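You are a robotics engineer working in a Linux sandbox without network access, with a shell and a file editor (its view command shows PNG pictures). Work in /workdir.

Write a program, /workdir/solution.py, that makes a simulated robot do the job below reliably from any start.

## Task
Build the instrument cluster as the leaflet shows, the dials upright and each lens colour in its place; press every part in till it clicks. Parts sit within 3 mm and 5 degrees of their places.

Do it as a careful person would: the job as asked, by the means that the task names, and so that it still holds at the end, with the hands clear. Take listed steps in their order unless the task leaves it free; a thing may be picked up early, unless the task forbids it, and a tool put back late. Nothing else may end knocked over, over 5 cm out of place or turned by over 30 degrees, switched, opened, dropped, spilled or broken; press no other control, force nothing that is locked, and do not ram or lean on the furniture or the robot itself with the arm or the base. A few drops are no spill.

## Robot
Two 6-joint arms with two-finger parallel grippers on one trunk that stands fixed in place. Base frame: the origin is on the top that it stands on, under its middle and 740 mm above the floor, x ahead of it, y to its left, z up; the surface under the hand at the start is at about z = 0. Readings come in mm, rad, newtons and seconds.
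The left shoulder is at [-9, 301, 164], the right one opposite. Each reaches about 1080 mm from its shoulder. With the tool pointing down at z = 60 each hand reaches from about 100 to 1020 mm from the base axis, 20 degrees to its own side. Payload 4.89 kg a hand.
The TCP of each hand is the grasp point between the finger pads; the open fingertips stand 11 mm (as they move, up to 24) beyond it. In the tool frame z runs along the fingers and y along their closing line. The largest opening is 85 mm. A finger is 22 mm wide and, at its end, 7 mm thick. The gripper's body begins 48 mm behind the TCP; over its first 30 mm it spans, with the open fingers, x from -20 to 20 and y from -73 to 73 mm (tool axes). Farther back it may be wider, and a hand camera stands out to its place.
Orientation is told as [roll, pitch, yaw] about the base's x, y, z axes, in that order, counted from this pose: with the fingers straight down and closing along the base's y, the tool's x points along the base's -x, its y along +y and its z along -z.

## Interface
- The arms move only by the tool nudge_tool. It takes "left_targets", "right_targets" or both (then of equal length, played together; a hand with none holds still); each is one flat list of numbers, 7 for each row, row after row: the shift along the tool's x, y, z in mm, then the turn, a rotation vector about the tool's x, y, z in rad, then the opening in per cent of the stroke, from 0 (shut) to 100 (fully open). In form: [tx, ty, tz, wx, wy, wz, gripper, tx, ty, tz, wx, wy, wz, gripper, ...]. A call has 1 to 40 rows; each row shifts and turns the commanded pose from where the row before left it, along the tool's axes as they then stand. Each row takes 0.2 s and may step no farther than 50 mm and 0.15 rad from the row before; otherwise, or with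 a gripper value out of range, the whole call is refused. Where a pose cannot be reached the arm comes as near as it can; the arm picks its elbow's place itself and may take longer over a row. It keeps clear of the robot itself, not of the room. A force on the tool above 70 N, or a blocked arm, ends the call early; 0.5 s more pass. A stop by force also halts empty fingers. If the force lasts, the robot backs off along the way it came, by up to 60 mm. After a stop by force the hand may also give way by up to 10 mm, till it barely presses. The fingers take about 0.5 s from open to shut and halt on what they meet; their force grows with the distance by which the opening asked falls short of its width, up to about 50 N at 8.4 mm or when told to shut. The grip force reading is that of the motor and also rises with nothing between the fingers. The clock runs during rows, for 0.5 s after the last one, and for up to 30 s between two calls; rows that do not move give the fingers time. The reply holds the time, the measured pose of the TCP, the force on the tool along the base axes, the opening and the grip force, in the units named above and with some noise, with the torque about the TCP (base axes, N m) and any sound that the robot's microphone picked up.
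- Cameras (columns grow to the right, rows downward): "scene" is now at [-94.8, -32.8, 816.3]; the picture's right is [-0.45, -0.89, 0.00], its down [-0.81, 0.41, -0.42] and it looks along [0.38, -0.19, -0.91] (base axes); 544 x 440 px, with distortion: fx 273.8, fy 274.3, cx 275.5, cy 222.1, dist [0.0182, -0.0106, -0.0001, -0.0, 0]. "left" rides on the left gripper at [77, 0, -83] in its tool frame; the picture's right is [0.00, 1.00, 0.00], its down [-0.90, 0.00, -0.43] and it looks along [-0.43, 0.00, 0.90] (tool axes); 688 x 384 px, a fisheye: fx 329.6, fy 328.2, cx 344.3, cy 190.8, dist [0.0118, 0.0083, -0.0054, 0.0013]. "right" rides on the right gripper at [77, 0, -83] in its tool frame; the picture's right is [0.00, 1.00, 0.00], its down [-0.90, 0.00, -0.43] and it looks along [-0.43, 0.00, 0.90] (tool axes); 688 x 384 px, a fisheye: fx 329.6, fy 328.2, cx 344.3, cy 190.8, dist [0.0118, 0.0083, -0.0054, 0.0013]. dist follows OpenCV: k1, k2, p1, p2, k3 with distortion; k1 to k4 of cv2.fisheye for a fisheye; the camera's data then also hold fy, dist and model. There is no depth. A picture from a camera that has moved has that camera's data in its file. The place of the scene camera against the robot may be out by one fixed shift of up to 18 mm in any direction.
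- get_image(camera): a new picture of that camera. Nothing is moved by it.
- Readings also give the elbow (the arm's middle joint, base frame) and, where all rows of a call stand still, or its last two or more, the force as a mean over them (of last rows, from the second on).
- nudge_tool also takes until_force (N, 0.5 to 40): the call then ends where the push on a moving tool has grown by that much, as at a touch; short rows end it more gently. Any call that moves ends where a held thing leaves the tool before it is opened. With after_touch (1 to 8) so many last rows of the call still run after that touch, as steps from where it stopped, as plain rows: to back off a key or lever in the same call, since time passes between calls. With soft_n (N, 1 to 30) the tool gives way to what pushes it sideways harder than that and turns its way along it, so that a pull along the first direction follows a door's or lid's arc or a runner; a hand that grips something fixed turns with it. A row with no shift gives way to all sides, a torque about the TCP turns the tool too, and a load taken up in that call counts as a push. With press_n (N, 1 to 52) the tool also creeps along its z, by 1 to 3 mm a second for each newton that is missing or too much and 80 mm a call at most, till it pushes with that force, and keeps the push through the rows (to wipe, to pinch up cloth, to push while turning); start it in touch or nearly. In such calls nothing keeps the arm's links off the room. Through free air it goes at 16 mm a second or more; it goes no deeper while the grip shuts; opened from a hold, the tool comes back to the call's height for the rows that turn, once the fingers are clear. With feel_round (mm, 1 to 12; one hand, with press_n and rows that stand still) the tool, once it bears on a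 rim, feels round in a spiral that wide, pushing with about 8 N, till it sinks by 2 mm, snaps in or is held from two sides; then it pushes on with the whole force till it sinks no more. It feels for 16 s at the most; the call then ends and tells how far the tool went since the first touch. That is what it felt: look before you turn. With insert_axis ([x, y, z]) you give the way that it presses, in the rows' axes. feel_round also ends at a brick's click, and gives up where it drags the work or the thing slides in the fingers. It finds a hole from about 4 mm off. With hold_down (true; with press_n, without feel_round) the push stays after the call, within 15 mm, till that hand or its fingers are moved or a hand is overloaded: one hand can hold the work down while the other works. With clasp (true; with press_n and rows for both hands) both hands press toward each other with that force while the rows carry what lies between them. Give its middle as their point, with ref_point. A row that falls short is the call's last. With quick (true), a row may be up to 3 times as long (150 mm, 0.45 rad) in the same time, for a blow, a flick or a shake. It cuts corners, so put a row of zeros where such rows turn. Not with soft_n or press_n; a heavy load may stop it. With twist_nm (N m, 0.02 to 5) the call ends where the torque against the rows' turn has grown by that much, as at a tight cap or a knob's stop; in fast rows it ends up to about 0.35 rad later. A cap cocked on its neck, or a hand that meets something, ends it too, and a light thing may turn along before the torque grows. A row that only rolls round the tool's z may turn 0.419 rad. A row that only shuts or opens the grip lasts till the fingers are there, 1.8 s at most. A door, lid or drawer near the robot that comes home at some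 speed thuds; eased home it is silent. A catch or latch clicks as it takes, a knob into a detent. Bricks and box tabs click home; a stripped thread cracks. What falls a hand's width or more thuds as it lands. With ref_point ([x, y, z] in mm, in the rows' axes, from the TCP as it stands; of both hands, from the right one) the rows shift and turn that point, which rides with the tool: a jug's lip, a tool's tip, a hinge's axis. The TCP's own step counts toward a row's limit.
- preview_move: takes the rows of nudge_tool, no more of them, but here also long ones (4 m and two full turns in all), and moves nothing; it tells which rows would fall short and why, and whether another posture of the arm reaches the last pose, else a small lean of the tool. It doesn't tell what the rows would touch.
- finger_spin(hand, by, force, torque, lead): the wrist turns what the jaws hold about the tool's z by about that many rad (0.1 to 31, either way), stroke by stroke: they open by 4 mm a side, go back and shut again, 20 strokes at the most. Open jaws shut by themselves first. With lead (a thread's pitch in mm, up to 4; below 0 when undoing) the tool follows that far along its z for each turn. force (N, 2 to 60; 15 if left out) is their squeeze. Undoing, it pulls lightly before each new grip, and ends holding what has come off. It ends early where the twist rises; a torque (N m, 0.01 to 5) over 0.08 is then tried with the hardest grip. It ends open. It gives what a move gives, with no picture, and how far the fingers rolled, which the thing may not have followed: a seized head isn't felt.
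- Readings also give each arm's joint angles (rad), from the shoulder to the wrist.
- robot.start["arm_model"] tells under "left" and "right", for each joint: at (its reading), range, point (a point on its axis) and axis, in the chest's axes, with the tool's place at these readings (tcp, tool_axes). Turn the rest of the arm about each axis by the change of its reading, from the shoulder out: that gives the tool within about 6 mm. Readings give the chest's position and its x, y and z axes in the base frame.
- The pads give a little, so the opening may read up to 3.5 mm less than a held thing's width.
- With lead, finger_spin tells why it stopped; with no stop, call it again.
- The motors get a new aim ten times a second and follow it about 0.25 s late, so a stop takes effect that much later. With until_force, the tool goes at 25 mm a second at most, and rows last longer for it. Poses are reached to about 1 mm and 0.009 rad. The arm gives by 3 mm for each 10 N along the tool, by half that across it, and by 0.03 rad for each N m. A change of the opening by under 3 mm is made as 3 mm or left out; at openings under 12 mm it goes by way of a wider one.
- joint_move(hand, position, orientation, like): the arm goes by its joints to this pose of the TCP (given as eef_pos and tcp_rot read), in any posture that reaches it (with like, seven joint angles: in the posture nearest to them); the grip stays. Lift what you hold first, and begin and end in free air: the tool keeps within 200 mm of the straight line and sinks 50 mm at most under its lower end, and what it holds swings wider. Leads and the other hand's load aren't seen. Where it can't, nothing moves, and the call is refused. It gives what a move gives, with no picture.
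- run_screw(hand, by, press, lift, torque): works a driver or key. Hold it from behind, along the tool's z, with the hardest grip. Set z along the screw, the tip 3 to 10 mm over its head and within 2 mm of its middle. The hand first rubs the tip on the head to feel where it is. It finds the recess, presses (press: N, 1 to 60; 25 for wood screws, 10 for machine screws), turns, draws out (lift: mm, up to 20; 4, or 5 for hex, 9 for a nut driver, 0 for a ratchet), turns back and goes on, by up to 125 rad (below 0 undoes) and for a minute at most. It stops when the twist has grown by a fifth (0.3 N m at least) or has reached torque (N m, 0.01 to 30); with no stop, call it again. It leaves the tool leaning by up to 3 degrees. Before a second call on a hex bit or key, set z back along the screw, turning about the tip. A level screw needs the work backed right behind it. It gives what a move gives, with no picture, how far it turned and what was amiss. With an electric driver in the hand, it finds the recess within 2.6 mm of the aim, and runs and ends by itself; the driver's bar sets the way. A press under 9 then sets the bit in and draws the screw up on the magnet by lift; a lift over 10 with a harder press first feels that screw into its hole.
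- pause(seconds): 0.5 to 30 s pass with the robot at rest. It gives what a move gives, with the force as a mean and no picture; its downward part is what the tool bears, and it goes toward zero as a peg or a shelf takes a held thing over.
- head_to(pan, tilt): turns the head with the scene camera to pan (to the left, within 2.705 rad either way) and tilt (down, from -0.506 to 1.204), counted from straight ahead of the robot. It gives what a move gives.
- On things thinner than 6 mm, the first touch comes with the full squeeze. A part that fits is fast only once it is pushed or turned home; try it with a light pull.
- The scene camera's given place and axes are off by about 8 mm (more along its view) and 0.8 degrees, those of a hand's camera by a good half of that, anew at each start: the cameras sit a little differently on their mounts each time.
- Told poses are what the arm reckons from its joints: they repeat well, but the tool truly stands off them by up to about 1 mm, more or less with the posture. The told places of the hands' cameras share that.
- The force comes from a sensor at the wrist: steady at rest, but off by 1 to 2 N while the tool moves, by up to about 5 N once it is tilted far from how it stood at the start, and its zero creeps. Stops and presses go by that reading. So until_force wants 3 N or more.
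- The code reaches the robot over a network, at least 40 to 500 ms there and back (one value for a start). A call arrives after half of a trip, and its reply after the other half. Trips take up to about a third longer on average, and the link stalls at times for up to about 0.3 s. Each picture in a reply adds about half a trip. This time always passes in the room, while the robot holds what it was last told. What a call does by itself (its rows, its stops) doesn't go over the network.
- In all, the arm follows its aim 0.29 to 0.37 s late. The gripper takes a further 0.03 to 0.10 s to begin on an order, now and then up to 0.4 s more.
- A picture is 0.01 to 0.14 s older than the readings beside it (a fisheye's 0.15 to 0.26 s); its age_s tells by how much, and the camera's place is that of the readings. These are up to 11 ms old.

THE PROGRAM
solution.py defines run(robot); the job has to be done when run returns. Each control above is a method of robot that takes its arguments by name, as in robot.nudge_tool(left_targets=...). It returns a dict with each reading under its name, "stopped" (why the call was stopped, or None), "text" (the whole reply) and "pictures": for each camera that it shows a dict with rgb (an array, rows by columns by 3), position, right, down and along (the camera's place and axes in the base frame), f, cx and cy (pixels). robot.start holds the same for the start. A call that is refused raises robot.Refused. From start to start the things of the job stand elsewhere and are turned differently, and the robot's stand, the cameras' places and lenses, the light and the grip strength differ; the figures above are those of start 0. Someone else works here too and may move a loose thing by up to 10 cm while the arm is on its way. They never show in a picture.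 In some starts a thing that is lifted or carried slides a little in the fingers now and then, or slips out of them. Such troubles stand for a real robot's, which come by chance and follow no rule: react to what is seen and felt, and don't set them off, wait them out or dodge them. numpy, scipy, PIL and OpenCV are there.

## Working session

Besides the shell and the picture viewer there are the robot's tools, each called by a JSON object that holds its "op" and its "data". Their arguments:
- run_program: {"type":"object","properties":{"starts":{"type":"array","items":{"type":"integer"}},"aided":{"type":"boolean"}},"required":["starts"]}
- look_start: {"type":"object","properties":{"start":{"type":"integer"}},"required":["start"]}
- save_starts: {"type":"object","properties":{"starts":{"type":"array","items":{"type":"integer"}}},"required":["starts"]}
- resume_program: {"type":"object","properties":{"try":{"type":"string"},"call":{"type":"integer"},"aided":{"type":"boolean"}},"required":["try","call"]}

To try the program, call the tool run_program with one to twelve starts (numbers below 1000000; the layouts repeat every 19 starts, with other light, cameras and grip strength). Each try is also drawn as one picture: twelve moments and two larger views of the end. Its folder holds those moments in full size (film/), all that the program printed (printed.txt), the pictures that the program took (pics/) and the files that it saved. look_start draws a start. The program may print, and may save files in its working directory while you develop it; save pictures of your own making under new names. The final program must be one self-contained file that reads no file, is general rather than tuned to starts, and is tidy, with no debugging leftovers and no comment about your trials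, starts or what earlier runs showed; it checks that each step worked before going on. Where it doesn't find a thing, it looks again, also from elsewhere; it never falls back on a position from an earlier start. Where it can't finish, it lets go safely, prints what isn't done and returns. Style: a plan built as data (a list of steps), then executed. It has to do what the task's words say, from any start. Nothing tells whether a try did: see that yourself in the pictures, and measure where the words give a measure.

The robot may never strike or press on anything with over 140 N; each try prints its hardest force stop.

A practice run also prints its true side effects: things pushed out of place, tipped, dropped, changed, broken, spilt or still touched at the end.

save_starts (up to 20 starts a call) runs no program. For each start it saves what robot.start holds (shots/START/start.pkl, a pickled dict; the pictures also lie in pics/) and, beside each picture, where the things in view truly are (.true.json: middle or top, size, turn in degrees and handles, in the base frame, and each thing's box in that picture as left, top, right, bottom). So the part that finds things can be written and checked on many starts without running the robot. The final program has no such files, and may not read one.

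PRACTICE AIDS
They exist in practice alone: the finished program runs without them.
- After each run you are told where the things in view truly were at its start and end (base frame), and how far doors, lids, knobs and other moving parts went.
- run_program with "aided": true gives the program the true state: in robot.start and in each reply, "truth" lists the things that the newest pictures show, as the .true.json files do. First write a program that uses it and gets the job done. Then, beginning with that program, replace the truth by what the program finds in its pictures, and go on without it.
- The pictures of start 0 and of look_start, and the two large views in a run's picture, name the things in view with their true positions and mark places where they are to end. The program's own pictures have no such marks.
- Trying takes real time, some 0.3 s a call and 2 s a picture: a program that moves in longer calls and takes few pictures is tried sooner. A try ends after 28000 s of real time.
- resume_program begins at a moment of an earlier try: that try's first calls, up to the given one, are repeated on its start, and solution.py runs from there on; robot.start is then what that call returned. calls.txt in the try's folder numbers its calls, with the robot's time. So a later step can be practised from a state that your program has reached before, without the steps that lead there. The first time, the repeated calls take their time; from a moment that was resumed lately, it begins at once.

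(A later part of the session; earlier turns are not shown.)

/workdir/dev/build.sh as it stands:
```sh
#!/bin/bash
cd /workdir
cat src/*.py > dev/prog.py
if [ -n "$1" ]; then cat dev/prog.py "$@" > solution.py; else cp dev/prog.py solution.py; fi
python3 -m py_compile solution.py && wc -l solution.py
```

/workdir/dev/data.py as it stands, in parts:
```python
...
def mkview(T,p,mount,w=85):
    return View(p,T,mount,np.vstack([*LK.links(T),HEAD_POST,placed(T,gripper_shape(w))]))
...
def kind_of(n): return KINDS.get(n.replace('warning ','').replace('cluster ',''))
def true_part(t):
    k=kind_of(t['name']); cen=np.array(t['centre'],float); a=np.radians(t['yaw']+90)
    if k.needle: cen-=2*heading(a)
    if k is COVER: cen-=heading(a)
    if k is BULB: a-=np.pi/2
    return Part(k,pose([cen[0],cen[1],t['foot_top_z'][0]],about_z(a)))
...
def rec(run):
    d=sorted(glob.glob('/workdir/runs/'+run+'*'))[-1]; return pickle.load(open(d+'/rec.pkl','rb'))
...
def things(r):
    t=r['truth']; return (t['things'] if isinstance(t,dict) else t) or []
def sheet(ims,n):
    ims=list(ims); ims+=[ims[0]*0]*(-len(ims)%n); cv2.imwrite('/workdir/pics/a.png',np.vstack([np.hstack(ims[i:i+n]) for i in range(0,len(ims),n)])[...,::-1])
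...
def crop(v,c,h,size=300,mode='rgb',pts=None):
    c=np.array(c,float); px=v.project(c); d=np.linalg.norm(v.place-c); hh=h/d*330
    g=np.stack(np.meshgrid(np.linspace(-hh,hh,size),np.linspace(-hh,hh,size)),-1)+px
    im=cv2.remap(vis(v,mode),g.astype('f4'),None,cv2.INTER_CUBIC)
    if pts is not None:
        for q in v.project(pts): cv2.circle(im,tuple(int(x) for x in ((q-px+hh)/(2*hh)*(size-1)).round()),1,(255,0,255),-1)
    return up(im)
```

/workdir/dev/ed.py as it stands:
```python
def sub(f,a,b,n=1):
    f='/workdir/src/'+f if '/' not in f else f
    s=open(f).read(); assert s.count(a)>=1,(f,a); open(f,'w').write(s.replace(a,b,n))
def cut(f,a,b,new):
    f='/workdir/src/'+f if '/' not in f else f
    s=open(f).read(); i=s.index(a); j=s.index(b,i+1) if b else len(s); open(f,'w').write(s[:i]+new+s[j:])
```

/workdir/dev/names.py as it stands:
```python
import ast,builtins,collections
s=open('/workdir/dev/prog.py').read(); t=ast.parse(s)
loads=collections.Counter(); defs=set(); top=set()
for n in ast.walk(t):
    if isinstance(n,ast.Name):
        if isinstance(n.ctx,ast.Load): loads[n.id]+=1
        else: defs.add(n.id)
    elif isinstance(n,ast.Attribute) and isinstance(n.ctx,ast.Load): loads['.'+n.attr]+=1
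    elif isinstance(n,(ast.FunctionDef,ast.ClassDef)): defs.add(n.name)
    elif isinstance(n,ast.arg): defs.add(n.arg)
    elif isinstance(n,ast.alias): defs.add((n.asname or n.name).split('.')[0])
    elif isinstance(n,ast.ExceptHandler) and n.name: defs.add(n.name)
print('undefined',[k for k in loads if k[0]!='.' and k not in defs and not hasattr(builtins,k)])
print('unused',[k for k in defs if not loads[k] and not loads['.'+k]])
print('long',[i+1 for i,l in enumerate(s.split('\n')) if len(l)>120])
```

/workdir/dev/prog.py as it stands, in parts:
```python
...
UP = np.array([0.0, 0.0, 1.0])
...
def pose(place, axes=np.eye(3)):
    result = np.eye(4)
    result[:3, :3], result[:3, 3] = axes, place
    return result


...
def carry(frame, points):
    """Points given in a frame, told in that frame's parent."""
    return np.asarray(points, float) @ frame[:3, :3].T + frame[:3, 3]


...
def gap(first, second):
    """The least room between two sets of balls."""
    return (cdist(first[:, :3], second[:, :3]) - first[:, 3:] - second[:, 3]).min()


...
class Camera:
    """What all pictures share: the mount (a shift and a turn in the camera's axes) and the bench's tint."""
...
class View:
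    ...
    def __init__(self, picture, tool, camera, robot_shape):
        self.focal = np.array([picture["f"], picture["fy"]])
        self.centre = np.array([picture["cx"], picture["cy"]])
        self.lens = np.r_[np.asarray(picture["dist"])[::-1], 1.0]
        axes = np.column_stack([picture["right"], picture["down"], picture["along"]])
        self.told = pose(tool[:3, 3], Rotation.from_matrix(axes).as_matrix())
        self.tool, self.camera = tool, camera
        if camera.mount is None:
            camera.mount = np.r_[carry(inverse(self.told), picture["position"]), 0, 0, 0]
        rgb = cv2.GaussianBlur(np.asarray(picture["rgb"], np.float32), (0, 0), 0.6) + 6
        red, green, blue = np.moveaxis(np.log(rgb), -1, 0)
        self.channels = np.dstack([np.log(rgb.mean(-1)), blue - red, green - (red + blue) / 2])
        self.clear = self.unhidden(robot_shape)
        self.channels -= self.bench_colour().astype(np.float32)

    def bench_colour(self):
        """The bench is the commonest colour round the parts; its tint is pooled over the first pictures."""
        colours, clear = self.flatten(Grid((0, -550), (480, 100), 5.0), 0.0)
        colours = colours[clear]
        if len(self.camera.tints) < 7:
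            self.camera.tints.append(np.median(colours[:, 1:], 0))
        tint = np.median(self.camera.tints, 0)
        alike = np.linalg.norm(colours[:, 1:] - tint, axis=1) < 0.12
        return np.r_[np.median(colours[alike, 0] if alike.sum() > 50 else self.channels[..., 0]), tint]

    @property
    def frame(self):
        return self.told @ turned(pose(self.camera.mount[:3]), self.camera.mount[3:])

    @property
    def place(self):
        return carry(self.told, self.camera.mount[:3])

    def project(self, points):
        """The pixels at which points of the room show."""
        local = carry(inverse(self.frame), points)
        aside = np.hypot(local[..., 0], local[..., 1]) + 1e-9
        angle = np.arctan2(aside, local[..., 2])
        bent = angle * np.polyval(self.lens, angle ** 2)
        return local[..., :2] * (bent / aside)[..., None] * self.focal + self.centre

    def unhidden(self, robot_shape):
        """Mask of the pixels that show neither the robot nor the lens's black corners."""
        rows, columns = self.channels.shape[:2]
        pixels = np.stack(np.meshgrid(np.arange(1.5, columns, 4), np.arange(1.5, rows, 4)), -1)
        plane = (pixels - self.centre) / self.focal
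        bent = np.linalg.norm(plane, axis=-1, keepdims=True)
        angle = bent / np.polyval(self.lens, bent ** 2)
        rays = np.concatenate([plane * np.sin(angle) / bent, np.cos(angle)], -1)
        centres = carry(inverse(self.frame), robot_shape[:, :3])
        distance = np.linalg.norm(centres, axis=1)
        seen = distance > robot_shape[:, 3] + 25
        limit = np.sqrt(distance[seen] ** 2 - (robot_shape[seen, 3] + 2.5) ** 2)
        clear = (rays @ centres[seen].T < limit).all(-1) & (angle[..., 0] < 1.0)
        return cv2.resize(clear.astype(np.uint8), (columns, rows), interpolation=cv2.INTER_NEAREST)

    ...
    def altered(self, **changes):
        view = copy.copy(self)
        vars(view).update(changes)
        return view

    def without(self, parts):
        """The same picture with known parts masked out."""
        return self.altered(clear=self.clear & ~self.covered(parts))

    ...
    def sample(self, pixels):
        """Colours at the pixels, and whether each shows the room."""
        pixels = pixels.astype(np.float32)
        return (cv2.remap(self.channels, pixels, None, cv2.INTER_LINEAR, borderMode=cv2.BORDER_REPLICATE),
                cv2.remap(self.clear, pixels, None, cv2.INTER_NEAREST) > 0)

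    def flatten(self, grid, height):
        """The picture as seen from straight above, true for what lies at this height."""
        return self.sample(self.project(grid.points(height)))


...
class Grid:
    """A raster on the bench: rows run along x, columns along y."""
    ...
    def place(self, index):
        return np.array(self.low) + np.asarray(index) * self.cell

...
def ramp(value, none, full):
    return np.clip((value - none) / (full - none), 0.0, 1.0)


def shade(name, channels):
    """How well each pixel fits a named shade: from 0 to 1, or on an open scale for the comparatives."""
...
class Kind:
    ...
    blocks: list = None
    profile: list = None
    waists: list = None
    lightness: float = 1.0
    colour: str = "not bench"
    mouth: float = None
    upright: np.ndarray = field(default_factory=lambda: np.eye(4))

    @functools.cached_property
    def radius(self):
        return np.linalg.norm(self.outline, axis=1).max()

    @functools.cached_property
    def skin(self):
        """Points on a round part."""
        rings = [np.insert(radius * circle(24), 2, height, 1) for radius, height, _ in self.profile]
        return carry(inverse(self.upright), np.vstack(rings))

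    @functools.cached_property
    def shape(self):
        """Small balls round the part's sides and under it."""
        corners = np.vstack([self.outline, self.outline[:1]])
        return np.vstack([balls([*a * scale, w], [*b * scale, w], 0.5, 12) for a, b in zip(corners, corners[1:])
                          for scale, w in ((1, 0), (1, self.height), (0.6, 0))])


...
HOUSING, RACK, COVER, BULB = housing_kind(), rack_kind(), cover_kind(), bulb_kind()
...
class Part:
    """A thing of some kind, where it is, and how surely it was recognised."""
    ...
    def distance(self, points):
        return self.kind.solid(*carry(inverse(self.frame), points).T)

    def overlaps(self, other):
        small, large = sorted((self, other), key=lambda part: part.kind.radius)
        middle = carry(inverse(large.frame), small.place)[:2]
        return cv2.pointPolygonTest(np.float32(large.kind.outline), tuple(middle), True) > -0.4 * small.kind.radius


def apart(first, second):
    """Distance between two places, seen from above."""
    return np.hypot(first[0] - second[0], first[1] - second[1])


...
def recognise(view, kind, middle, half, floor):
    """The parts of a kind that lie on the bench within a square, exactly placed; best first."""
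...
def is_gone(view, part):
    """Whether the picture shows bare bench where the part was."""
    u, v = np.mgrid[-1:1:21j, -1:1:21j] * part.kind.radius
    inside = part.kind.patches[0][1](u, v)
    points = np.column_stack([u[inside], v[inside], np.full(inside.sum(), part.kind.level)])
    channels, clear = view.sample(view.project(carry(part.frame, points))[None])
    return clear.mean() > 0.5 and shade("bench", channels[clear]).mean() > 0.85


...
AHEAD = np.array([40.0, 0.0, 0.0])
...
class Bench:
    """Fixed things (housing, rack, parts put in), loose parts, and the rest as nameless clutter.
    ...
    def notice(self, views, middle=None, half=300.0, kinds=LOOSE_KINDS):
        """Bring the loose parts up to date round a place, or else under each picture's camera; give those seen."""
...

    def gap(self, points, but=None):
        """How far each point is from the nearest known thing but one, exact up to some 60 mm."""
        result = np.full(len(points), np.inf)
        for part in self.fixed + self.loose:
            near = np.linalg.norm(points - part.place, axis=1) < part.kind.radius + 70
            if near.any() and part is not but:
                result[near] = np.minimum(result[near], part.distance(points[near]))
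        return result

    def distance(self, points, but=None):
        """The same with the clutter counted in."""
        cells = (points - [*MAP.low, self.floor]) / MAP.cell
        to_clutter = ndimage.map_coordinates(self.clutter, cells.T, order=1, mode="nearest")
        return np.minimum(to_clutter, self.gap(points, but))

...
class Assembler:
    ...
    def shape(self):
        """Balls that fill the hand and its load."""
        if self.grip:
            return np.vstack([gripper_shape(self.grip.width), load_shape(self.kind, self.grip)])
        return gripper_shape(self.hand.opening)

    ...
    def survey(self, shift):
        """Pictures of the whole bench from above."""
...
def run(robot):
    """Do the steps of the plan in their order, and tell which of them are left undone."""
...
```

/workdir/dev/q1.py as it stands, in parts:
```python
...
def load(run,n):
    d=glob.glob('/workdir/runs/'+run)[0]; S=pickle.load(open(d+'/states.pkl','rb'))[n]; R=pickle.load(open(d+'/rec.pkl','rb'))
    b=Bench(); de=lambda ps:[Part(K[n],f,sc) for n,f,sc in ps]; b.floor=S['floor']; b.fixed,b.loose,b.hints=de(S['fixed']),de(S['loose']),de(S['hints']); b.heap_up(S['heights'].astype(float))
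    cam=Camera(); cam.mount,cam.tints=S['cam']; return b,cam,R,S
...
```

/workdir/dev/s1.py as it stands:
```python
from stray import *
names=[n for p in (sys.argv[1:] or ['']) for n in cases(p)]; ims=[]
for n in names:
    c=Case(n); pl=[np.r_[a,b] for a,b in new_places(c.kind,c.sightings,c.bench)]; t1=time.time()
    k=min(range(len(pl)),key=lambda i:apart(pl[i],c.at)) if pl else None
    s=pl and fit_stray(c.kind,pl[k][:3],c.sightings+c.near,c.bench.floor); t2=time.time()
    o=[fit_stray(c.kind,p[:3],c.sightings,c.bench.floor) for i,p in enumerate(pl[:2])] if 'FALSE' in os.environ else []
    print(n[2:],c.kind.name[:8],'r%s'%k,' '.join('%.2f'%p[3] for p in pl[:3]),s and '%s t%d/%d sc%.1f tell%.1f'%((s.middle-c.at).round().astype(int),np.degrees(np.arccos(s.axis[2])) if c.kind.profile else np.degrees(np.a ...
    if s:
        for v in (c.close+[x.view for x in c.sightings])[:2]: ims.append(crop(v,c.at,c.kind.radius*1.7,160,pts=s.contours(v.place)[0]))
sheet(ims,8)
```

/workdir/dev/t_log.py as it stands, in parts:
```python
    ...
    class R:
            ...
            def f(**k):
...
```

```bash
cd /workdir/dev && cat > s8.py <<'E'
from data import *
d=glob.glob('/workdir/runs/'+sys.argv[1]+'*')[0]; ST=pickle.load(open(d+'/states.pkl','rb')); R=pickle.load(open(d+'/rec.pkl','rb'))
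S=ST[min(ST)]; cam=Camera(); cam.mount,cam.tints=S['cam']; H=Part(HOUSING,S['fixed'][0][1]); 
b=Bench(); b.floor=S['floor']; b.fixed=[H,Part(RACK,S['fixed'][1][1])]
V=[mkview(r['tool'],r['pic'],cam,85) for r in R[:9]]
b.notice(V,kinds=[BULB]); print([(p.place[:2].round(),round(p.score,2)) for p in b.loose])
V=[v.without([H]) for v in V]; at=np.array([454,-269,0]); ims=[]
for v in V:
    for p in recognise(v,BULB,v.place+AHEAD,300,b.floor):
        if apart(p.place,at)<20:
            g=[i for i,w in enumerate(V) if is_gone(w,p)]; print(p.place.round(1),round(np.degrees(p.yaw)),p.score,g)
            ims+=[crop(V[i],p.place,40,200,pts=carry(p.frame,BULB.shape[:,:3])) for i in g]
if ims: sheet(ims,6)
E
python3 s8.py 071; cat ../src/b_arm.py
```

```text
[(array([ 453., -268.]), np.float64(0.95)), (array([ 223., -116.]), np.float64(1.0)), (array([ 337., -432.]), np.float64(0.97)), (array([ 137., -262.]), np.float64(0.97)), (array([ 165., -381.]), np.float64(0.99))]
[ 453.8 -268.4    0.8] -69 0.9199261840913024 []
[ 453.3 -268.1    0.8] -68 0.9479472637176514 []
[ 453.8 -269.     0.8] -67 0.9690914154052734 []
[ 453.6 -267.8    0.8] -68 0.9650670886039734 []
# ---------------------------------------------------------------------------------------------
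# The arm
# ---------------------------------------------------------------------------------------------

STROKE, PAD_WIDTH, SPIN_LIMIT, ROLL_LIMIT = 85.0, 22.0, 2.92, 1.2
UPPER_ARM, FOREARM, SIDE_OFFSET, WRIST_LINK, WRIST_TO_TCP = 425.0, 392.0, 134.0, 100.0, 242.0
BASE_OVERHANG = 100.0


def fingertip(opening):
    """How far the fingertips stand beyond the TCP."""
    return float(np.interp(opening, [12, 25, 42, 59, 72, 85], [24.1, 23.9, 22.3, 19.3, 15.7, 11.0]))


def balls(start, end, radius, spacing=20.0):
    """A capsule as rows of (x, y, z, radius)."""
    count = int(np.linalg.norm(np.subtract(end, start)) / spacing) + 2
    return np.column_stack([np.linspace(start, end, count), np.full(count, radius)])


@functools.lru_cache
def gripper_shape(opening):
    """Balls that fill the gripper and its camera, in the tool frame."""
    tip, half = fingertip(opening), opening / 2
    shape = [balls([0, 0, -105], [0, 0, -130], 42), balls([0, -22, -80], [0, 22, -80], 18, 12),
             balls([45, -14, -92], [45, 14, -92], 16), balls([82, -14, -100], [82, 14, -100], 18),
             [[*(40 * heading(angle) - 86 * UP), 8] for angle in np.radians(range(0, 360, 18))]]
    for side in (-1, 1):
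        for x in (-10, -5, 0, 5, 10):
            shape.append(balls([x, side * (half + 1), tip - 1], [x, side * (half + 6), tip - 1], 1, 3))
        for x in (-7.5, -2.5, 2.5, 7.5):
            shape.append(balls([x, side * (half + 3.5), tip - 3.5], [x, side * (half + 3.5), tip - 38], 3.5, 5))
        for x in (-4, 4):
            shape.append(balls([x, side * (half + 7.5), tip - 14], [x, side * (half + 10), tip - 38], 3.5, 5))
        knuckle, crank = [side * (half + 25.5), tip - 51], [side * (55 + 0.17 * half), -64 - 0.54 * half]
        for x in (-8, 8):
            shape.append(balls([x, side * (half + 8), tip - 44], [x, *knuckle], 6.5, 7))
            shape.append(balls([x, *knuckle], [x, *crank], 7, 9))
            shape.append(balls([x, *crank], [x, side * 30, -84], 8, 12))
        for x in (-14, 0, 14):
            shape.append(balls([x, side * (half + 7.5), tip - 45], [x, side * 13, -77], 6, 7))
    return np.vstack(shape)


def placed(frame, shape):
    """Balls given in a frame, told in that frame's parent."""
    return np.column_stack([carry(frame, shape[:, :3]), shape[:, 3]])


def gap(first, second):
    """The least room between two sets of balls."""
    return (cdist(first[:, :3], second[:, :3]) - first[:, 3:] - second[:, 3]).min()


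HEAD_POST = np.vstack([[0, 0, 20, 54], balls([0, 0, 20], [0, 0, 90], 38), balls([0, 0, 100], [-40, 0, 800], 26)]
                      + [balls([-40, y, 102], [64, y, 102], 15, 12) for y in (-18, 0, 18)])


class Linkage:
    """An arm's links. A posture is (pan, reach of the wrist, TCP height, pitch, roll, spin)."""

    def __init__(self, start, side):
        self.inward, self.others = 1 if side == "right" else -1, HEAD_POST
        first_joint = start["arm_model"][side]["point"][0]
        self.shoulder = np.array(start["chest position"]) + np.array(first_joint) @ np.array(start["chest axes"])
        foot = self.shoulder * [1, 1, 0]
        self.base = np.vstack([[*(foot + 25 * UP), 76], balls(foot + 25 * UP, self.shoulder + 20 * UP, 62)])
        self.overhang = [[*(foot + (BASE_OVERHANG - 22) * heading(angle) + 52 * UP), 22]
                         for angle in np.radians(range(0, 360, 12))]

    def posture(self, tool):
        """The posture in which the tool has this pose."""
        along = tool[:3, 2]
        wrist = tool[:3, 3] - WRIST_TO_TCP * along - self.shoulder
        reach = np.sqrt(max(wrist[0] ** 2 + wrist[1] ** 2 - SIDE_OFFSET ** 2, 0.0))
        pan = np.arctan2(wrist[1], wrist[0]) - self.inward * np.arctan2(SIDE_OFFSET, reach)
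        ahead, aside = heading(pan), heading(pan + self.inward * np.pi / 2)
        pitch = np.arctan2(along @ ahead, -along[2])
        link = ahead * np.cos(pitch) + UP * np.sin(pitch)
        spin = np.arctan2(link @ tool[:3, 1], -link @ tool[:3, 0])
        return np.array([pan, reach, tool[2, 3], pitch, np.arcsin(along @ aside), spin])

    def tool(self, posture):
        """The tool's pose in this posture."""
        pan, reach, height, pitch, roll, spin = posture
        ahead, aside = heading(pan), heading(pan + self.inward * np.pi / 2)
        link = ahead * np.cos(pitch) + UP * np.sin(pitch)
        along = (ahead * np.sin(pitch) - UP * np.cos(pitch)) * np.cos(roll) + aside * np.sin(roll)
        across = np.cross(link, along)
        axes = np.column_stack([across * np.sin(spin) - link * np.cos(spin),
                                across * np.cos(spin) + link * np.sin(spin), along])
        place = self.shoulder + reach * ahead + SIDE_OFFSET * aside + WRIST_TO_TCP * along
        return pose([place[0], place[1], height], axes)

    def joints(self, tool):
        """Elbow, end of the forearm and the wrist's two bends, and the direction of the shoulder's axis."""
        pan, _, _, pitch, _, _ = self.posture(tool)
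        ahead, aside = heading(pan), heading(pan + self.inward * np.pi / 2)
        wrist = tool[:3, 3] - WRIST_TO_TCP * tool[:3, 2]
        middle = wrist - WRIST_LINK * (ahead * np.cos(pitch) + UP * np.sin(pitch))
        out, rise = (middle - self.shoulder) @ ahead, middle[2] - self.shoulder[2]
        span = max(np.hypot(out, rise), 50.0)
        bend = np.arccos(min(1.0, (UPPER_ARM ** 2 + span ** 2 - FOREARM ** 2) / (2 * UPPER_ARM * span)))
        lift = np.arctan2(rise, out) + bend
        elbow = self.shoulder + UPPER_ARM * (ahead * np.cos(lift) + UP * np.sin(lift))
        return elbow, middle - SIDE_OFFSET * aside, middle, wrist, aside

    def links(self, tool):
        """Balls for base and upper arm, and balls for forearm and wrist, at this pose of the tool."""
        elbow, first, middle, wrist, aside = self.joints(tool)
        inner = [self.base, balls(self.shoulder, self.shoulder + 158 * aside, 62),
                 balls(self.shoulder + 138 * aside, elbow + 138 * aside, 52)]
        outer = [balls(first, elbow, 50, 30), balls(first - 8 * aside, middle, 50), balls(middle, wrist, 50),
                 balls(wrist - 20 * tool[:3, 2], wrist + 100 * tool[:3, 2], 46)]
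        return np.vstack(inner), np.vstack(outer)

    def room(self, tool, shape):
        """The room that arm and hand leave to the robot itself; below 0 where the arm cannot stand so."""
        _, first, _, wrist, _ = self.joints(tool)
        first_out, wrist_out = (np.linalg.norm(joint - np.minimum(self.shoulder, [np.inf, np.inf, joint[2]]))
                                for joint in (first, wrist))
        roll, spin = np.abs(self.posture(tool)[4:])
        limits = min(3 * (first_out - 149), 3 * (wrist_out - 201), 200 * (SPIN_LIMIT - spin), 200 * (ROLL_LIMIT - roll))
        if limits < 0:
            return limits
        (inner, outer), hand = self.links(tool), placed(tool, shape)
        return min(limits, gap(np.vstack([inner, self.overhang]), hand),
                   2 * gap(self.others, np.vstack([outer, hand])) - 8)

    def swing(self, first, second):
        """Poses of a swing round the arm's own base, on which no joint winds up."""
        a, b = self.posture(first), self.posture(second)
        count = int(np.ceil(np.max(np.abs(b - a) / [0.09, 35, 35, 0.1, 0.1, 0.12]))) or 1
        return [self.tool(a + (b - a) * k / count) for k in range(1, count)] + [second]


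class Hand:
    """One arm with its gripper. Rows count from the commanded pose, so that is tracked as aim.

    clicks counts the clicks heard, catches those that no pop has undone."""

    def __init__(self, robot, side):
        self.robot, self.side, self.clicks, self.catches = robot, side, 0, 0
        self.read(robot.start)
        self.aim, self.opening = self.pose, min(self.width, STROKE)

    def read(self, reply):
        """Take over a reply's readings and count the sounds in it."""
        axes = Rotation.from_euler("xyz", reply[self.side + "_tcp_rot"]).as_matrix() @ FINGERS_DOWN
        self.pose = pose(reply[self.side + "_eef_pos"], axes)
        self.force = np.array(reply[self.side + "_wrist_force"], float)
        self.width = reply[self.side + "_grip_width"]
        self.stopped = reply["stopped"]
        click, pop = "snap" in reply["text"], "pop" in reply["text"]
        self.clicks, self.catches = self.clicks + click, max(0, self.catches + click - pop)

    def rows(self, poses):
        """The argument that makes the robot go through the poses."""
        rows = []
        for last, here in zip([self.aim] + poses, poses):
            shift = last[:3, :3].T @ (here[:3, 3] - last[:3, 3])
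            rows += [*shift, *turn_between(last, here), 100 * self.opening / STROKE]
        return {self.side + "_targets": [float(value) for value in rows]}

    def move(self, *goals, opening=None, step=45.0, rest=0, **options):
        """Go through the goals on straight ways; tell whether that ran to its end."""
        if opening is not None:
            self.opening = float(np.clip(opening, 0, STROKE))
        poses = [self.aim]
        for goal in goals:
            poses += between(poses[-1], goal, step, 0.14)
        poses = poses[1:] + [poses[-1]] * rest
        for first in range(0, len(poses), 40):
            part = poses[first:first + 40]
            self.read(self.robot.nudge_tool(**self.rows(part), **options))
            self.track(part[-1], lost=bool(self.stopped) or "press_n" in options)
            if self.stopped:
                return False
        return True

    def settle(self, goal, point, within=0.4):
        """Work off the arm's play until the point, given in the tool frame, stands where the goal puts it."""
        for _ in range(6):
            turn = turn_between(self.pose, goal)
            miss = carry(goal, point) - carry(self.pose, point)
            if np.hypot(*miss[:2]) < within and np.linalg.norm(turn) < 0.03 * within:
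                return
            self.move(shifted(turned(self.aim, 0.6 * turn), 0.7 * miss), rest=1)

    def track(self, aim, lost):
        """Keep the believed aim within the arm's play of the measured pose, less what it gives."""
        along = self.pose[:3, 2]
        load = self.force if np.linalg.norm(self.force) > 4 else np.zeros(3)
        free = shifted(self.pose, -0.15 * (load + along * (along @ load)))
        shift, rotation = aim[:3, 3] - free[:3, 3], turn_between(free, aim)
        play = 0.0 if lost else 1.0
        self.aim = shifted(turned(free, np.clip(rotation, -0.012 * play, 0.012 * play)),
                           np.clip(shift, -1.2 * play, 1.2 * play))

    def can_go(self, goals):
        """Ask the robot whether the arm gets through the goals without meeting itself."""
        keep = np.unique(np.linspace(0, len(goals) - 1, 40).round().astype(int))
        try:
            reply = self.robot.preview_move(**self.rows([goals[k] for k in keep]))
        except self.robot.Refused:
            return False
        return "every row is in reach" in reply["text"]
```

```bash
cd /workdir/dev && cat > s8.py <<'E'
from data import *
d=glob.glob('/workdir/runs/'+sys.argv[1]+'*')[0]; ST=pickle.load(open(d+'/states.pkl','rb')); R=pickle.load(open(d+'/rec.pkl','rb'))
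S=ST[min(ST)]; cam=Camera(); H=Part(HOUSING,S['fixed'][0][1]); 
b=Bench(); b.floor=S['floor']; b.fixed=[H,Part(RACK,S['fixed'][1][1])]
V=[mkview(r['tool'],r['pic'],cam,85) for r in R[:9]]; cam.mount=S['cam'][0]
b.notice(V); print([(p.kind.name,p.place[:2].round().tolist(),round(float(p.score),2)) for p in b.loose+b.hints])
print('real',[(k,f[:2,3].round().tolist(),round(float(s),2)) for k,f,s in S['hints']])
V=[v.without([H]) for v in V]; at=np.array([454,-269,0]); ims=[]
for v in V:
    for p in recognise(v,BULB,v.place+AHEAD,300,b.floor):
        if apart(p.place,at)<20:
            g=[i for i,w in enumerate(V) if is_gone(w,p)]; print(p.place.round(1),round(np.degrees(p.yaw)),p.score,g,[q.kind.name for q in b.loose+b.hints+b.fixed if p.overlaps(q)])
            ims+=[crop(V[i],p.place,40,200,pts=carry(p.frame,BULB.shape[:,:3])) for i in g]
if ims: sheet(ims,6)
E
python3 s8.py 071
```

```text
[('large bezel', [405.0, -75.0], 0.99), ('small bezel', [461.0, -182.0], 1.0), ('speedometer', [74.0, -159.0], 0.98), ('fuel gauge', [407.0, 25.0], 0.97), ('red lens', [381.0, -510.0], 0.97), ('bulb', [223.0, -116.0], 1.0), ('green lens', [156.0, -335.0], 0.99), ('bulb', [337.0, -432.0], 0.97), ('bulb', [137.0, -262.0], 0.97), ('blue lens', [389.0, -448.0], 1.0), ('orange lens', [438.0, -322.0], 0.94), ('bulb', [165.0, -381.0], 1.0), ('orange lens', [260.0, -347.0], 0.93), ('cover', [216.0, -498.0], 0.75), ('bulb', [312.0, 76.0], 0.44), ('bulb', [396.0, 187.0], 0.44), ('bulb', [301.0, 202.0], 0.4)]
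real [('bulb', [312.0, 76.0], 0.44), ('bulb', [396.0, 187.0], 0.44), ('bulb', [301.0, 202.0], 0.4)]
[ 453.8 -268.4    0.8] -69 0.46234378586466107 [0] []
[ 453.3 -268.1    0.8] -68 0.7673709694695674 [0] []
[ 453.8 -269.     0.8] -67 0.9695528745651245 [0] []
[ 453.6 -267.8    0.8] -68 0.9650670886039734 [0] []
```

```bash
cd /workdir/dev && cat > s9.py <<'E'
from data import *
np.set_printoptions(precision=2,suppress=True,linewidth=200)
rows=[]
for d in sorted(glob.glob('/workdir/runs/0[5-7]*/states.pkl')):
    ST=pickle.load(open(d,'rb'))
    if not ST: continue
    t=np.array(ST[min(ST)]['cam'][1]); run=[np.median(t[:k+1],0) for k in range(len(t))]
    rows.append((np.abs(np.array(run)-run[-1]).max(1),d.split('/')[-2],t))
for e,n,t in sorted(rows,key=lambda r:-r[0].max())[:12]: print(n,e,t[:,0])
print(len(rows),np.percentile([r[0].max() for r in rows],[50,75,90]))
E
python3 s9.py; python3 - <<'E'
import sys; sys.path.insert(0,'/workdir/dev')
from data import *
R=pickle.load(open('/workdir/runs/071_start181/rec.pkl','rb'))
sheet([cv2.resize(np.array(r['pic']['rgb']),(400,224)) for r in R[:9]],3)
E
```

```text
069_start165 [0.08 0.06 0.03 0.02 0.01 0.01 0.  ] [-0.16 -0.21 -0.24 -0.28 -0.28 -0.26 -0.24]
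071_start181 [0.07 0.04 0.   0.02 0.03 0.02 0.  ] [-0.38 -0.45 -0.48 -0.5  -0.48 -0.44 -0.45]
063_start138 [0.06 0.04 0.02 0.02 0.02 0.01 0.  ] [-0.34 -0.38 -0.37 -0.41 -0.41 -0.4  -0.4 ]
068_start159 [0.06 0.03 0.01 0.01 0.   0.   0.  ] [-0.22 -0.27 -0.27 -0.3  -0.29 -0.27 -0.28]
051_start111 [0.05 0.04 0.02 0.01 0.01 0.   0.  ] [-0.25 -0.27 -0.29 -0.33 -0.33 -0.3  -0.29]
054_start123 [0.05 0.03 0.02 0.01 0.01 0.   0.  ] [-0.32 -0.35 -0.38 -0.4  -0.4  -0.37 -0.37]
056_start127 [0.04 0.03 0.01 0.01 0.01 0.   0.  ] [-0.41 -0.44 -0.44 -0.47 -0.46 -0.46 -0.45]
059_start127 [0.04 0.03 0.01 0.01 0.01 0.   0.  ] [-0.41 -0.44 -0.44 -0.47 -0.46 -0.46 -0.45]
060_start127 [0.04 0.03 0.01 0.01 0.01 0.   0.  ] [-0.41 -0.44 -0.44 -0.47 -0.46 -0.46 -0.45]
061_start127 [0.04 0.03 0.01 0.01 0.01 0.   0.  ] [-0.41 -0.44 -0.44 -0.47 -0.46 -0.46 -0.45]
069_start172 [0.04 0.03 0.02 0.01 0.01 0.   0.  ] [-0.45 -0.48 -0.48 -0.51 -0.5  -0.5  -0.49]
063_start137 [0.04 0.03 0.02 0.01 0.01 0.   0.  ] [-0.26 -0.28 -0.29 -0.32 -0.32 -0.3  -0.3 ]
75 [0.01 0.03 0.04]
```

View /workdir/pics/a.png

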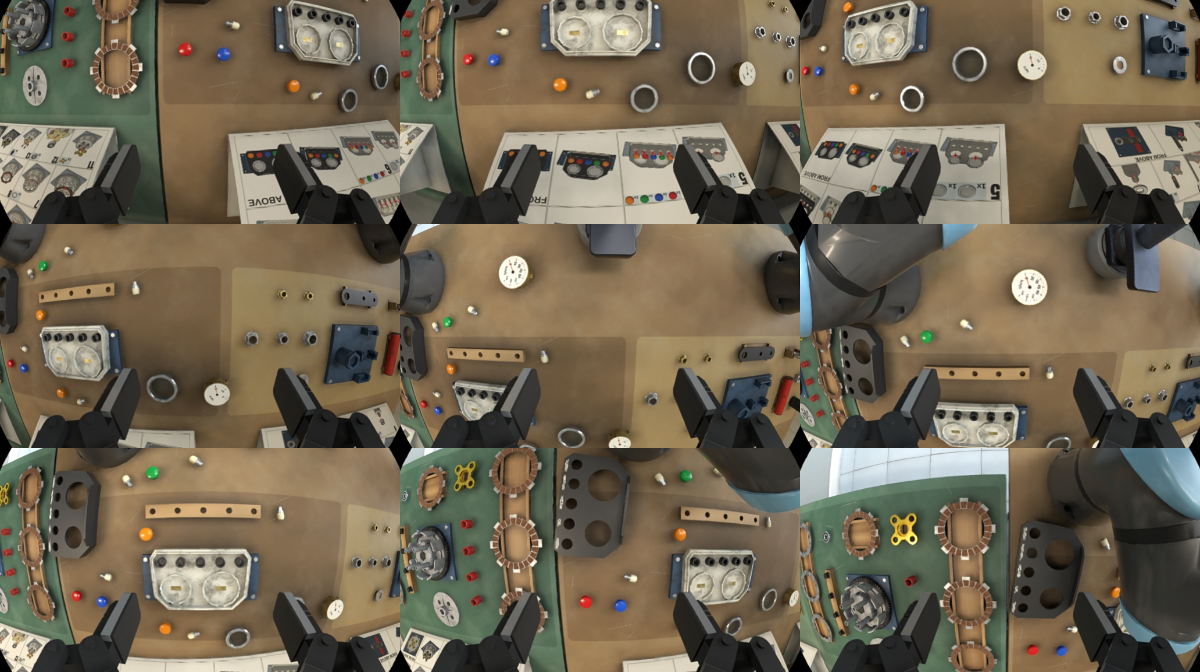

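```bash
cd /workdir/dev && nproc && cat > s10.py <<'E'
"""survey regression over all recorded runs: parts missed, false, and wrongly taken for gone"""
import os; os.environ['OMP_NUM_THREADS']=os.environ['OPENBLAS_NUM_THREADS']='1'
from data import *
import multiprocessing as mp
cv2.setNumThreads(1)
def one(d):
    ST=pickle.load(open(d+'/states.pkl','rb')); R=pickle.load(open(d+'/rec.pkl','rb'))
    if not ST or not R or R[0]['n']>12: return None
    S=ST[min(ST)]; cam=Camera(); H=Part(HOUSING,S['fixed'][0][1]); b=Bench(); b.floor=S['floor']; b.fixed=[H,Part(RACK,S['fixed'][1][1])]
    RR=[r for r in R[:9] if abs(r['pic']['position'][2]-330)<15]
    V=[mkview(r['tool'],r['pic'],cam,85) for r in RR]; cam.mount=S['cam'][0]; b.notice(V); T={}
    for r in RR:
        for x in things(r):
            if kind_of(x['name']): T[x['name'],tuple(np.round(np.array(x['centre'])/10))]=x
    T=[true_part(x) for x in T.values()]; W=[v.without([H]) for v in V]
    miss=[(t.kind.name,t.place[:2].round().tolist()) for t in T if not any(p.kind is t.kind and apart(p.place,t.place)<6 for p in b.loose)]
    false=[(p.kind.name,p.place[:2].round().tolist(),round(float(p.score),2)) for p in b.loose if not any(p.kind is t.kind and apart(p.place,t.place)<6 for t in T)]
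    gone=[(t.kind.name,i) for t in T for i,v in enumerate(W) if is_gone(v,t)]
    low=min((round(float(p.score),2),p.kind.name) for p in b.loose)
    bulbs=[p for p in b.loose if p.kind is BULB]; col=[]
    for p in bulbs:
        v=min(V,key=lambda v:apart(v.place,p.place)); col.append(v.sample(v.project(carry(p.frame,[[u,0,10] for u in (3,5,7)]))[None])[0][0].mean(0))
    bare=[]
    for x,y in itertools.product(range(150,460,50),range(-450,20,50)):
        q=Part(BULB,pose([x,y,b.floor]))
        if all(t.distance(q.place[None]+3*UP)[0]>30 for t in T+b.fixed): bare.append(any(is_gone(v,q) for v in [min(W,key=lambda v:apart(v.place+AHEAD,q.place))]))
    return d.split('/')[-1],miss,false,gone,low,np.min(col,0).round(2),np.mean(bare),len(b.hints)
if __name__=='__main__':
    ds={d.split('start')[1]:d for d in sorted(os.path.dirname(f) for f in glob.glob('/workdir/runs/0[4-9]*/rec.pkl')) if os.path.exists(d+'/states.pkl') and not 'resum' in d}
    with mp.Pool(int(os.environ.get('N',4))) as P: out=[o for o in P.map(one,list(ds.values()),1) if o]
    for o in out:
        if o[1] or o[2] or o[3]: print(*o[:4])
    print(len(out),'lowest',sorted((o[4],o[0]) for o in out)[:6]); print('bulb light/cool min',np.sort([o[5][0] for o in out])[:5],np.sort([o[5][1] for o in out])[:8]); print('bare seen as gone',np.mean([o[6] for o in out]).round(3),min(o[6] for o in out),'hints',np.mean([o[7] for o in out]))
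E
N=$(nproc) timeout 570 python3 s10.py
```

```text
2
```

```bash
cd /workdir/dev && cp prog.py /tmp/prog_v1.py && mkdir -p /tmp/v1 && cp data.py tools.py s10.py /tmp/v1/ && cp prog.py /tmp/v1/prog.py && ls ../runs/0[4-9]*/rec.pkl | wc -l && du -sh ../runs && python3 - <<'E'
import time,s10
t=time.time(); print(s10.one('/workdir/runs/071_start181'),time.time()-t)
E
```

```text
95
16G	../runs
('071_start181', [('bulb', [454.0, -269.0])], [], [('bulb', 0), ('bulb', 0)], (0.75, 'cover'), array([0.61, 0.15, 0.02], dtype=float32), np.float64(0.9), 3) 19.266456127166748
```

```bash
cd /tmp/v1 && (N=2 nohup python3 s10.py > /tmp/s10_v1.txt 2>&1 &) ; cd /workdir/dev && python3 - <<'E'
from ed import *
sub('c_view.py','''        self.channels = np.dstack([np.log(rgb.mean(-1)), blue - red, green - (red + blue) / 2])
        self.clear = self.unhidden(robot_shape)
        self.channels -= self.bench_colour().astype(np.float32)
''','''        self.colours = np.dstack([np.log(rgb.mean(-1)), blue - red, green - (red + blue) / 2])
        self.clear = self.unhidden(robot_shape)
        colours, clear = self.altered(channels=self.colours).flatten(Grid((0, -550), (480, 100), 5.0), 0.0)
        self.round_parts = colours[clear]
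        if len(camera.tints) < 7:
            camera.tints.append(np.median(self.round_parts[:, 1:], 0))
''')
cut('c_view.py','    def bench_colour(self):','    @property\n    def frame','''    @functools.cached_property
    def channels(self):
        """The colours less the bench's: that is the commonest round the parts, its tint pooled over the survey."""
        tint = np.median(self.camera.tints, 0)
        alike = np.linalg.norm(self.round_parts[:, 1:] - tint, axis=1) < 0.12
        lightness = np.median(self.round_parts[alike, 0] if alike.sum() > 50 else self.colours[..., 0])
        return self.colours - np.float32([lightness, *tint])

''')
sub('c_view.py','rows, columns = self.channels.shape[:2]','rows, columns = self.colours.shape[:2]')
sub('e_find.py','''    return clear.mean() > 0.5 and shade("bench", channels[clear]).mean() > 0.85
''','''    bare = shade("bench", channels[clear]) * ramp(channels[clear][:, 0], 0.5, 0.35)
    return clear.mean() > 0.5 and bare.mean() > 0.85
''')
sub('f_bench.py','def gap(self','def to_known(self'); sub('f_bench.py','self.gap(','self.to_known(',9)
E
cat ../src/*.py > prog.py; python3 names.py; python3 - <<'E'
import time,s10
t=time.time(); print(s10.one('/workdir/runs/071_start181'),time.time()-t)
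E
```

```text
undefined []
unused ['run', '__init__', '_']
long []
('071_start181', [], [], [], (0.75, 'cover'), array([0.61, 0.19, 0.02], dtype=float32), np.float64(1.0), 4) 33.742738485336304
```

```bash
for i in $(seq 57); do pgrep -f s10.py >/dev/null || break; sleep 10; done; cat /tmp/s10_v1.txt
```

```text
(no output)
```

```bash
for i in $(seq 57); do pgrep -f "python3 s10.py" >/dev/null || break; sleep 10; done; cat /tmp/s10_v1.txt | cut -c1-220
```

```text
(no output)
```

```bash
ps aux | grep s10 | grep -v grep | cut -c1-150; cat /tmp/s10_v1.txt | cut -c1-220; cd /workdir; wc -l solution.py dev/prog.py; cmp solution.py dev/solution_v1.py
```

```text
045_start93 [] [] [('bulb', 0)]
047_start99 [] [('bulb', [391.0, 191.0], 0.64)] []
051_start111 [] [] [('bulb', 3)]
051_start113 [] [('bulb', [390.0, 192.0], 0.62)] []
063_start136 [] [('bulb', [391.0, 191.0], 0.68)] []
068_start159 [('bulb', [254.0, -77.0])] [('bulb', [389.0, 196.0], 0.64)] [('bulb', 0)]
069_start165 [('bulb', [403.0, -330.0])] [] [('bulb', 0)]
069_start166 [] [('bulb', [476.0, -186.0], 0.63)] []
071_start181 [('bulb', [454.0, -269.0])] [] [('bulb', 0), ('bulb', 0)]
78 lowest [((0.62, 'bulb'), '051_start113'), ((0.63, 'bulb'), '069_start166'), ((0.64, 'bulb'), '047_start99'), ((0.64, 'bulb'), '068_start159'), ((0.65, 'small bezel'), '065_start147'), ((0.67, 'bulb'), '065_start155')]
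bulb light/cool min [0.22 0.26 0.35 0.39 0.39] [0.15 0.17 0.17 0.18 0.18 0.18 0.18 0.19]
bare seen as gone 0.996 0.9 hints 4.051282051282051
  2156 solution.py
  2049 dev/prog.py
  4205 totalcmp: EOF on ‘dev/solution_v1.py’ after byte 103614, line 2047
```

```bash
cd /workdir && cp dev/solution_v1.py solution.py && mkdir -p /tmp/v2 && cp dev/{data,tools,s10,prog}.py /tmp/v2/ && cd /tmp/v2 && N=2 python3 s10.py > /tmp/s10_v2.txt 2>&1; cut -c1-220 /tmp/s10_v2.txt
```

```text
Still running in the background as job /tmp/bash_jobs.1000/ef3d3c40cadb (pid 13537).
```

```bash
cut -c1-220 /tmp/s10_v2.txt
```

```text
045_start92 [] [('bulb', [366.0, 139.0], 0.61)] []
047_start99 [] [('bulb', [391.0, 191.0], 0.64)] []
051_start113 [] [('bulb', [390.0, 192.0], 0.62)] []
063_start136 [] [('bulb', [391.0, 191.0], 0.68)] []
068_start159 [] [('bulb', [389.0, 196.0], 0.64)] []
069_start166 [] [('bulb', [476.0, -186.0], 0.63)] []
78 lowest [((0.61, 'bulb'), '045_start92'), ((0.62, 'bulb'), '051_start113'), ((0.63, 'bulb'), '069_start166'), ((0.64, 'bulb'), '047_start99'), ((0.64, 'bulb'), '068_start159'), ((0.66, 'small bezel'), '065_start147')]
bulb light/cool min [0.22 0.26 0.35 0.39 0.39] [0.04 0.19 0.19 0.19 0.19 0.19 0.19 0.19]
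bare seen as gone 0.997 0.9411764705882353 hints 4.089743589743589
```

```bash
cd /workdir && dev/build.sh && python3 dev/names.py && cp solution.py dev/solution_v2.py && cd dev && timeout 500 python3 s1.py 069 071 2>&1 | cut -c1-110
```

```text
2049 solution.py
undefined []
unused ['run', '__init__', '_']
long []
9_166_00 bulb r0 0.28 0.03 0.03 [-1  0  1] t85/90 sc3.2 tell0.0 [] 2s
9_166_01 cover r0 0.42 [0 0 1] t66/24 sc3.8 tell0.0 [] 4s
9_166_02 cover rNone  [] [] 0s
9_166_03 small be r0 0.26 0.08 0.05 [-1  0  1] t25/24 sc1.2 tell0.0 [] 2s
9_172_00 bulb r0 0.23 0.04 [0 0 1] t97/98 sc-1.2 tell0.0 [] 2s
```

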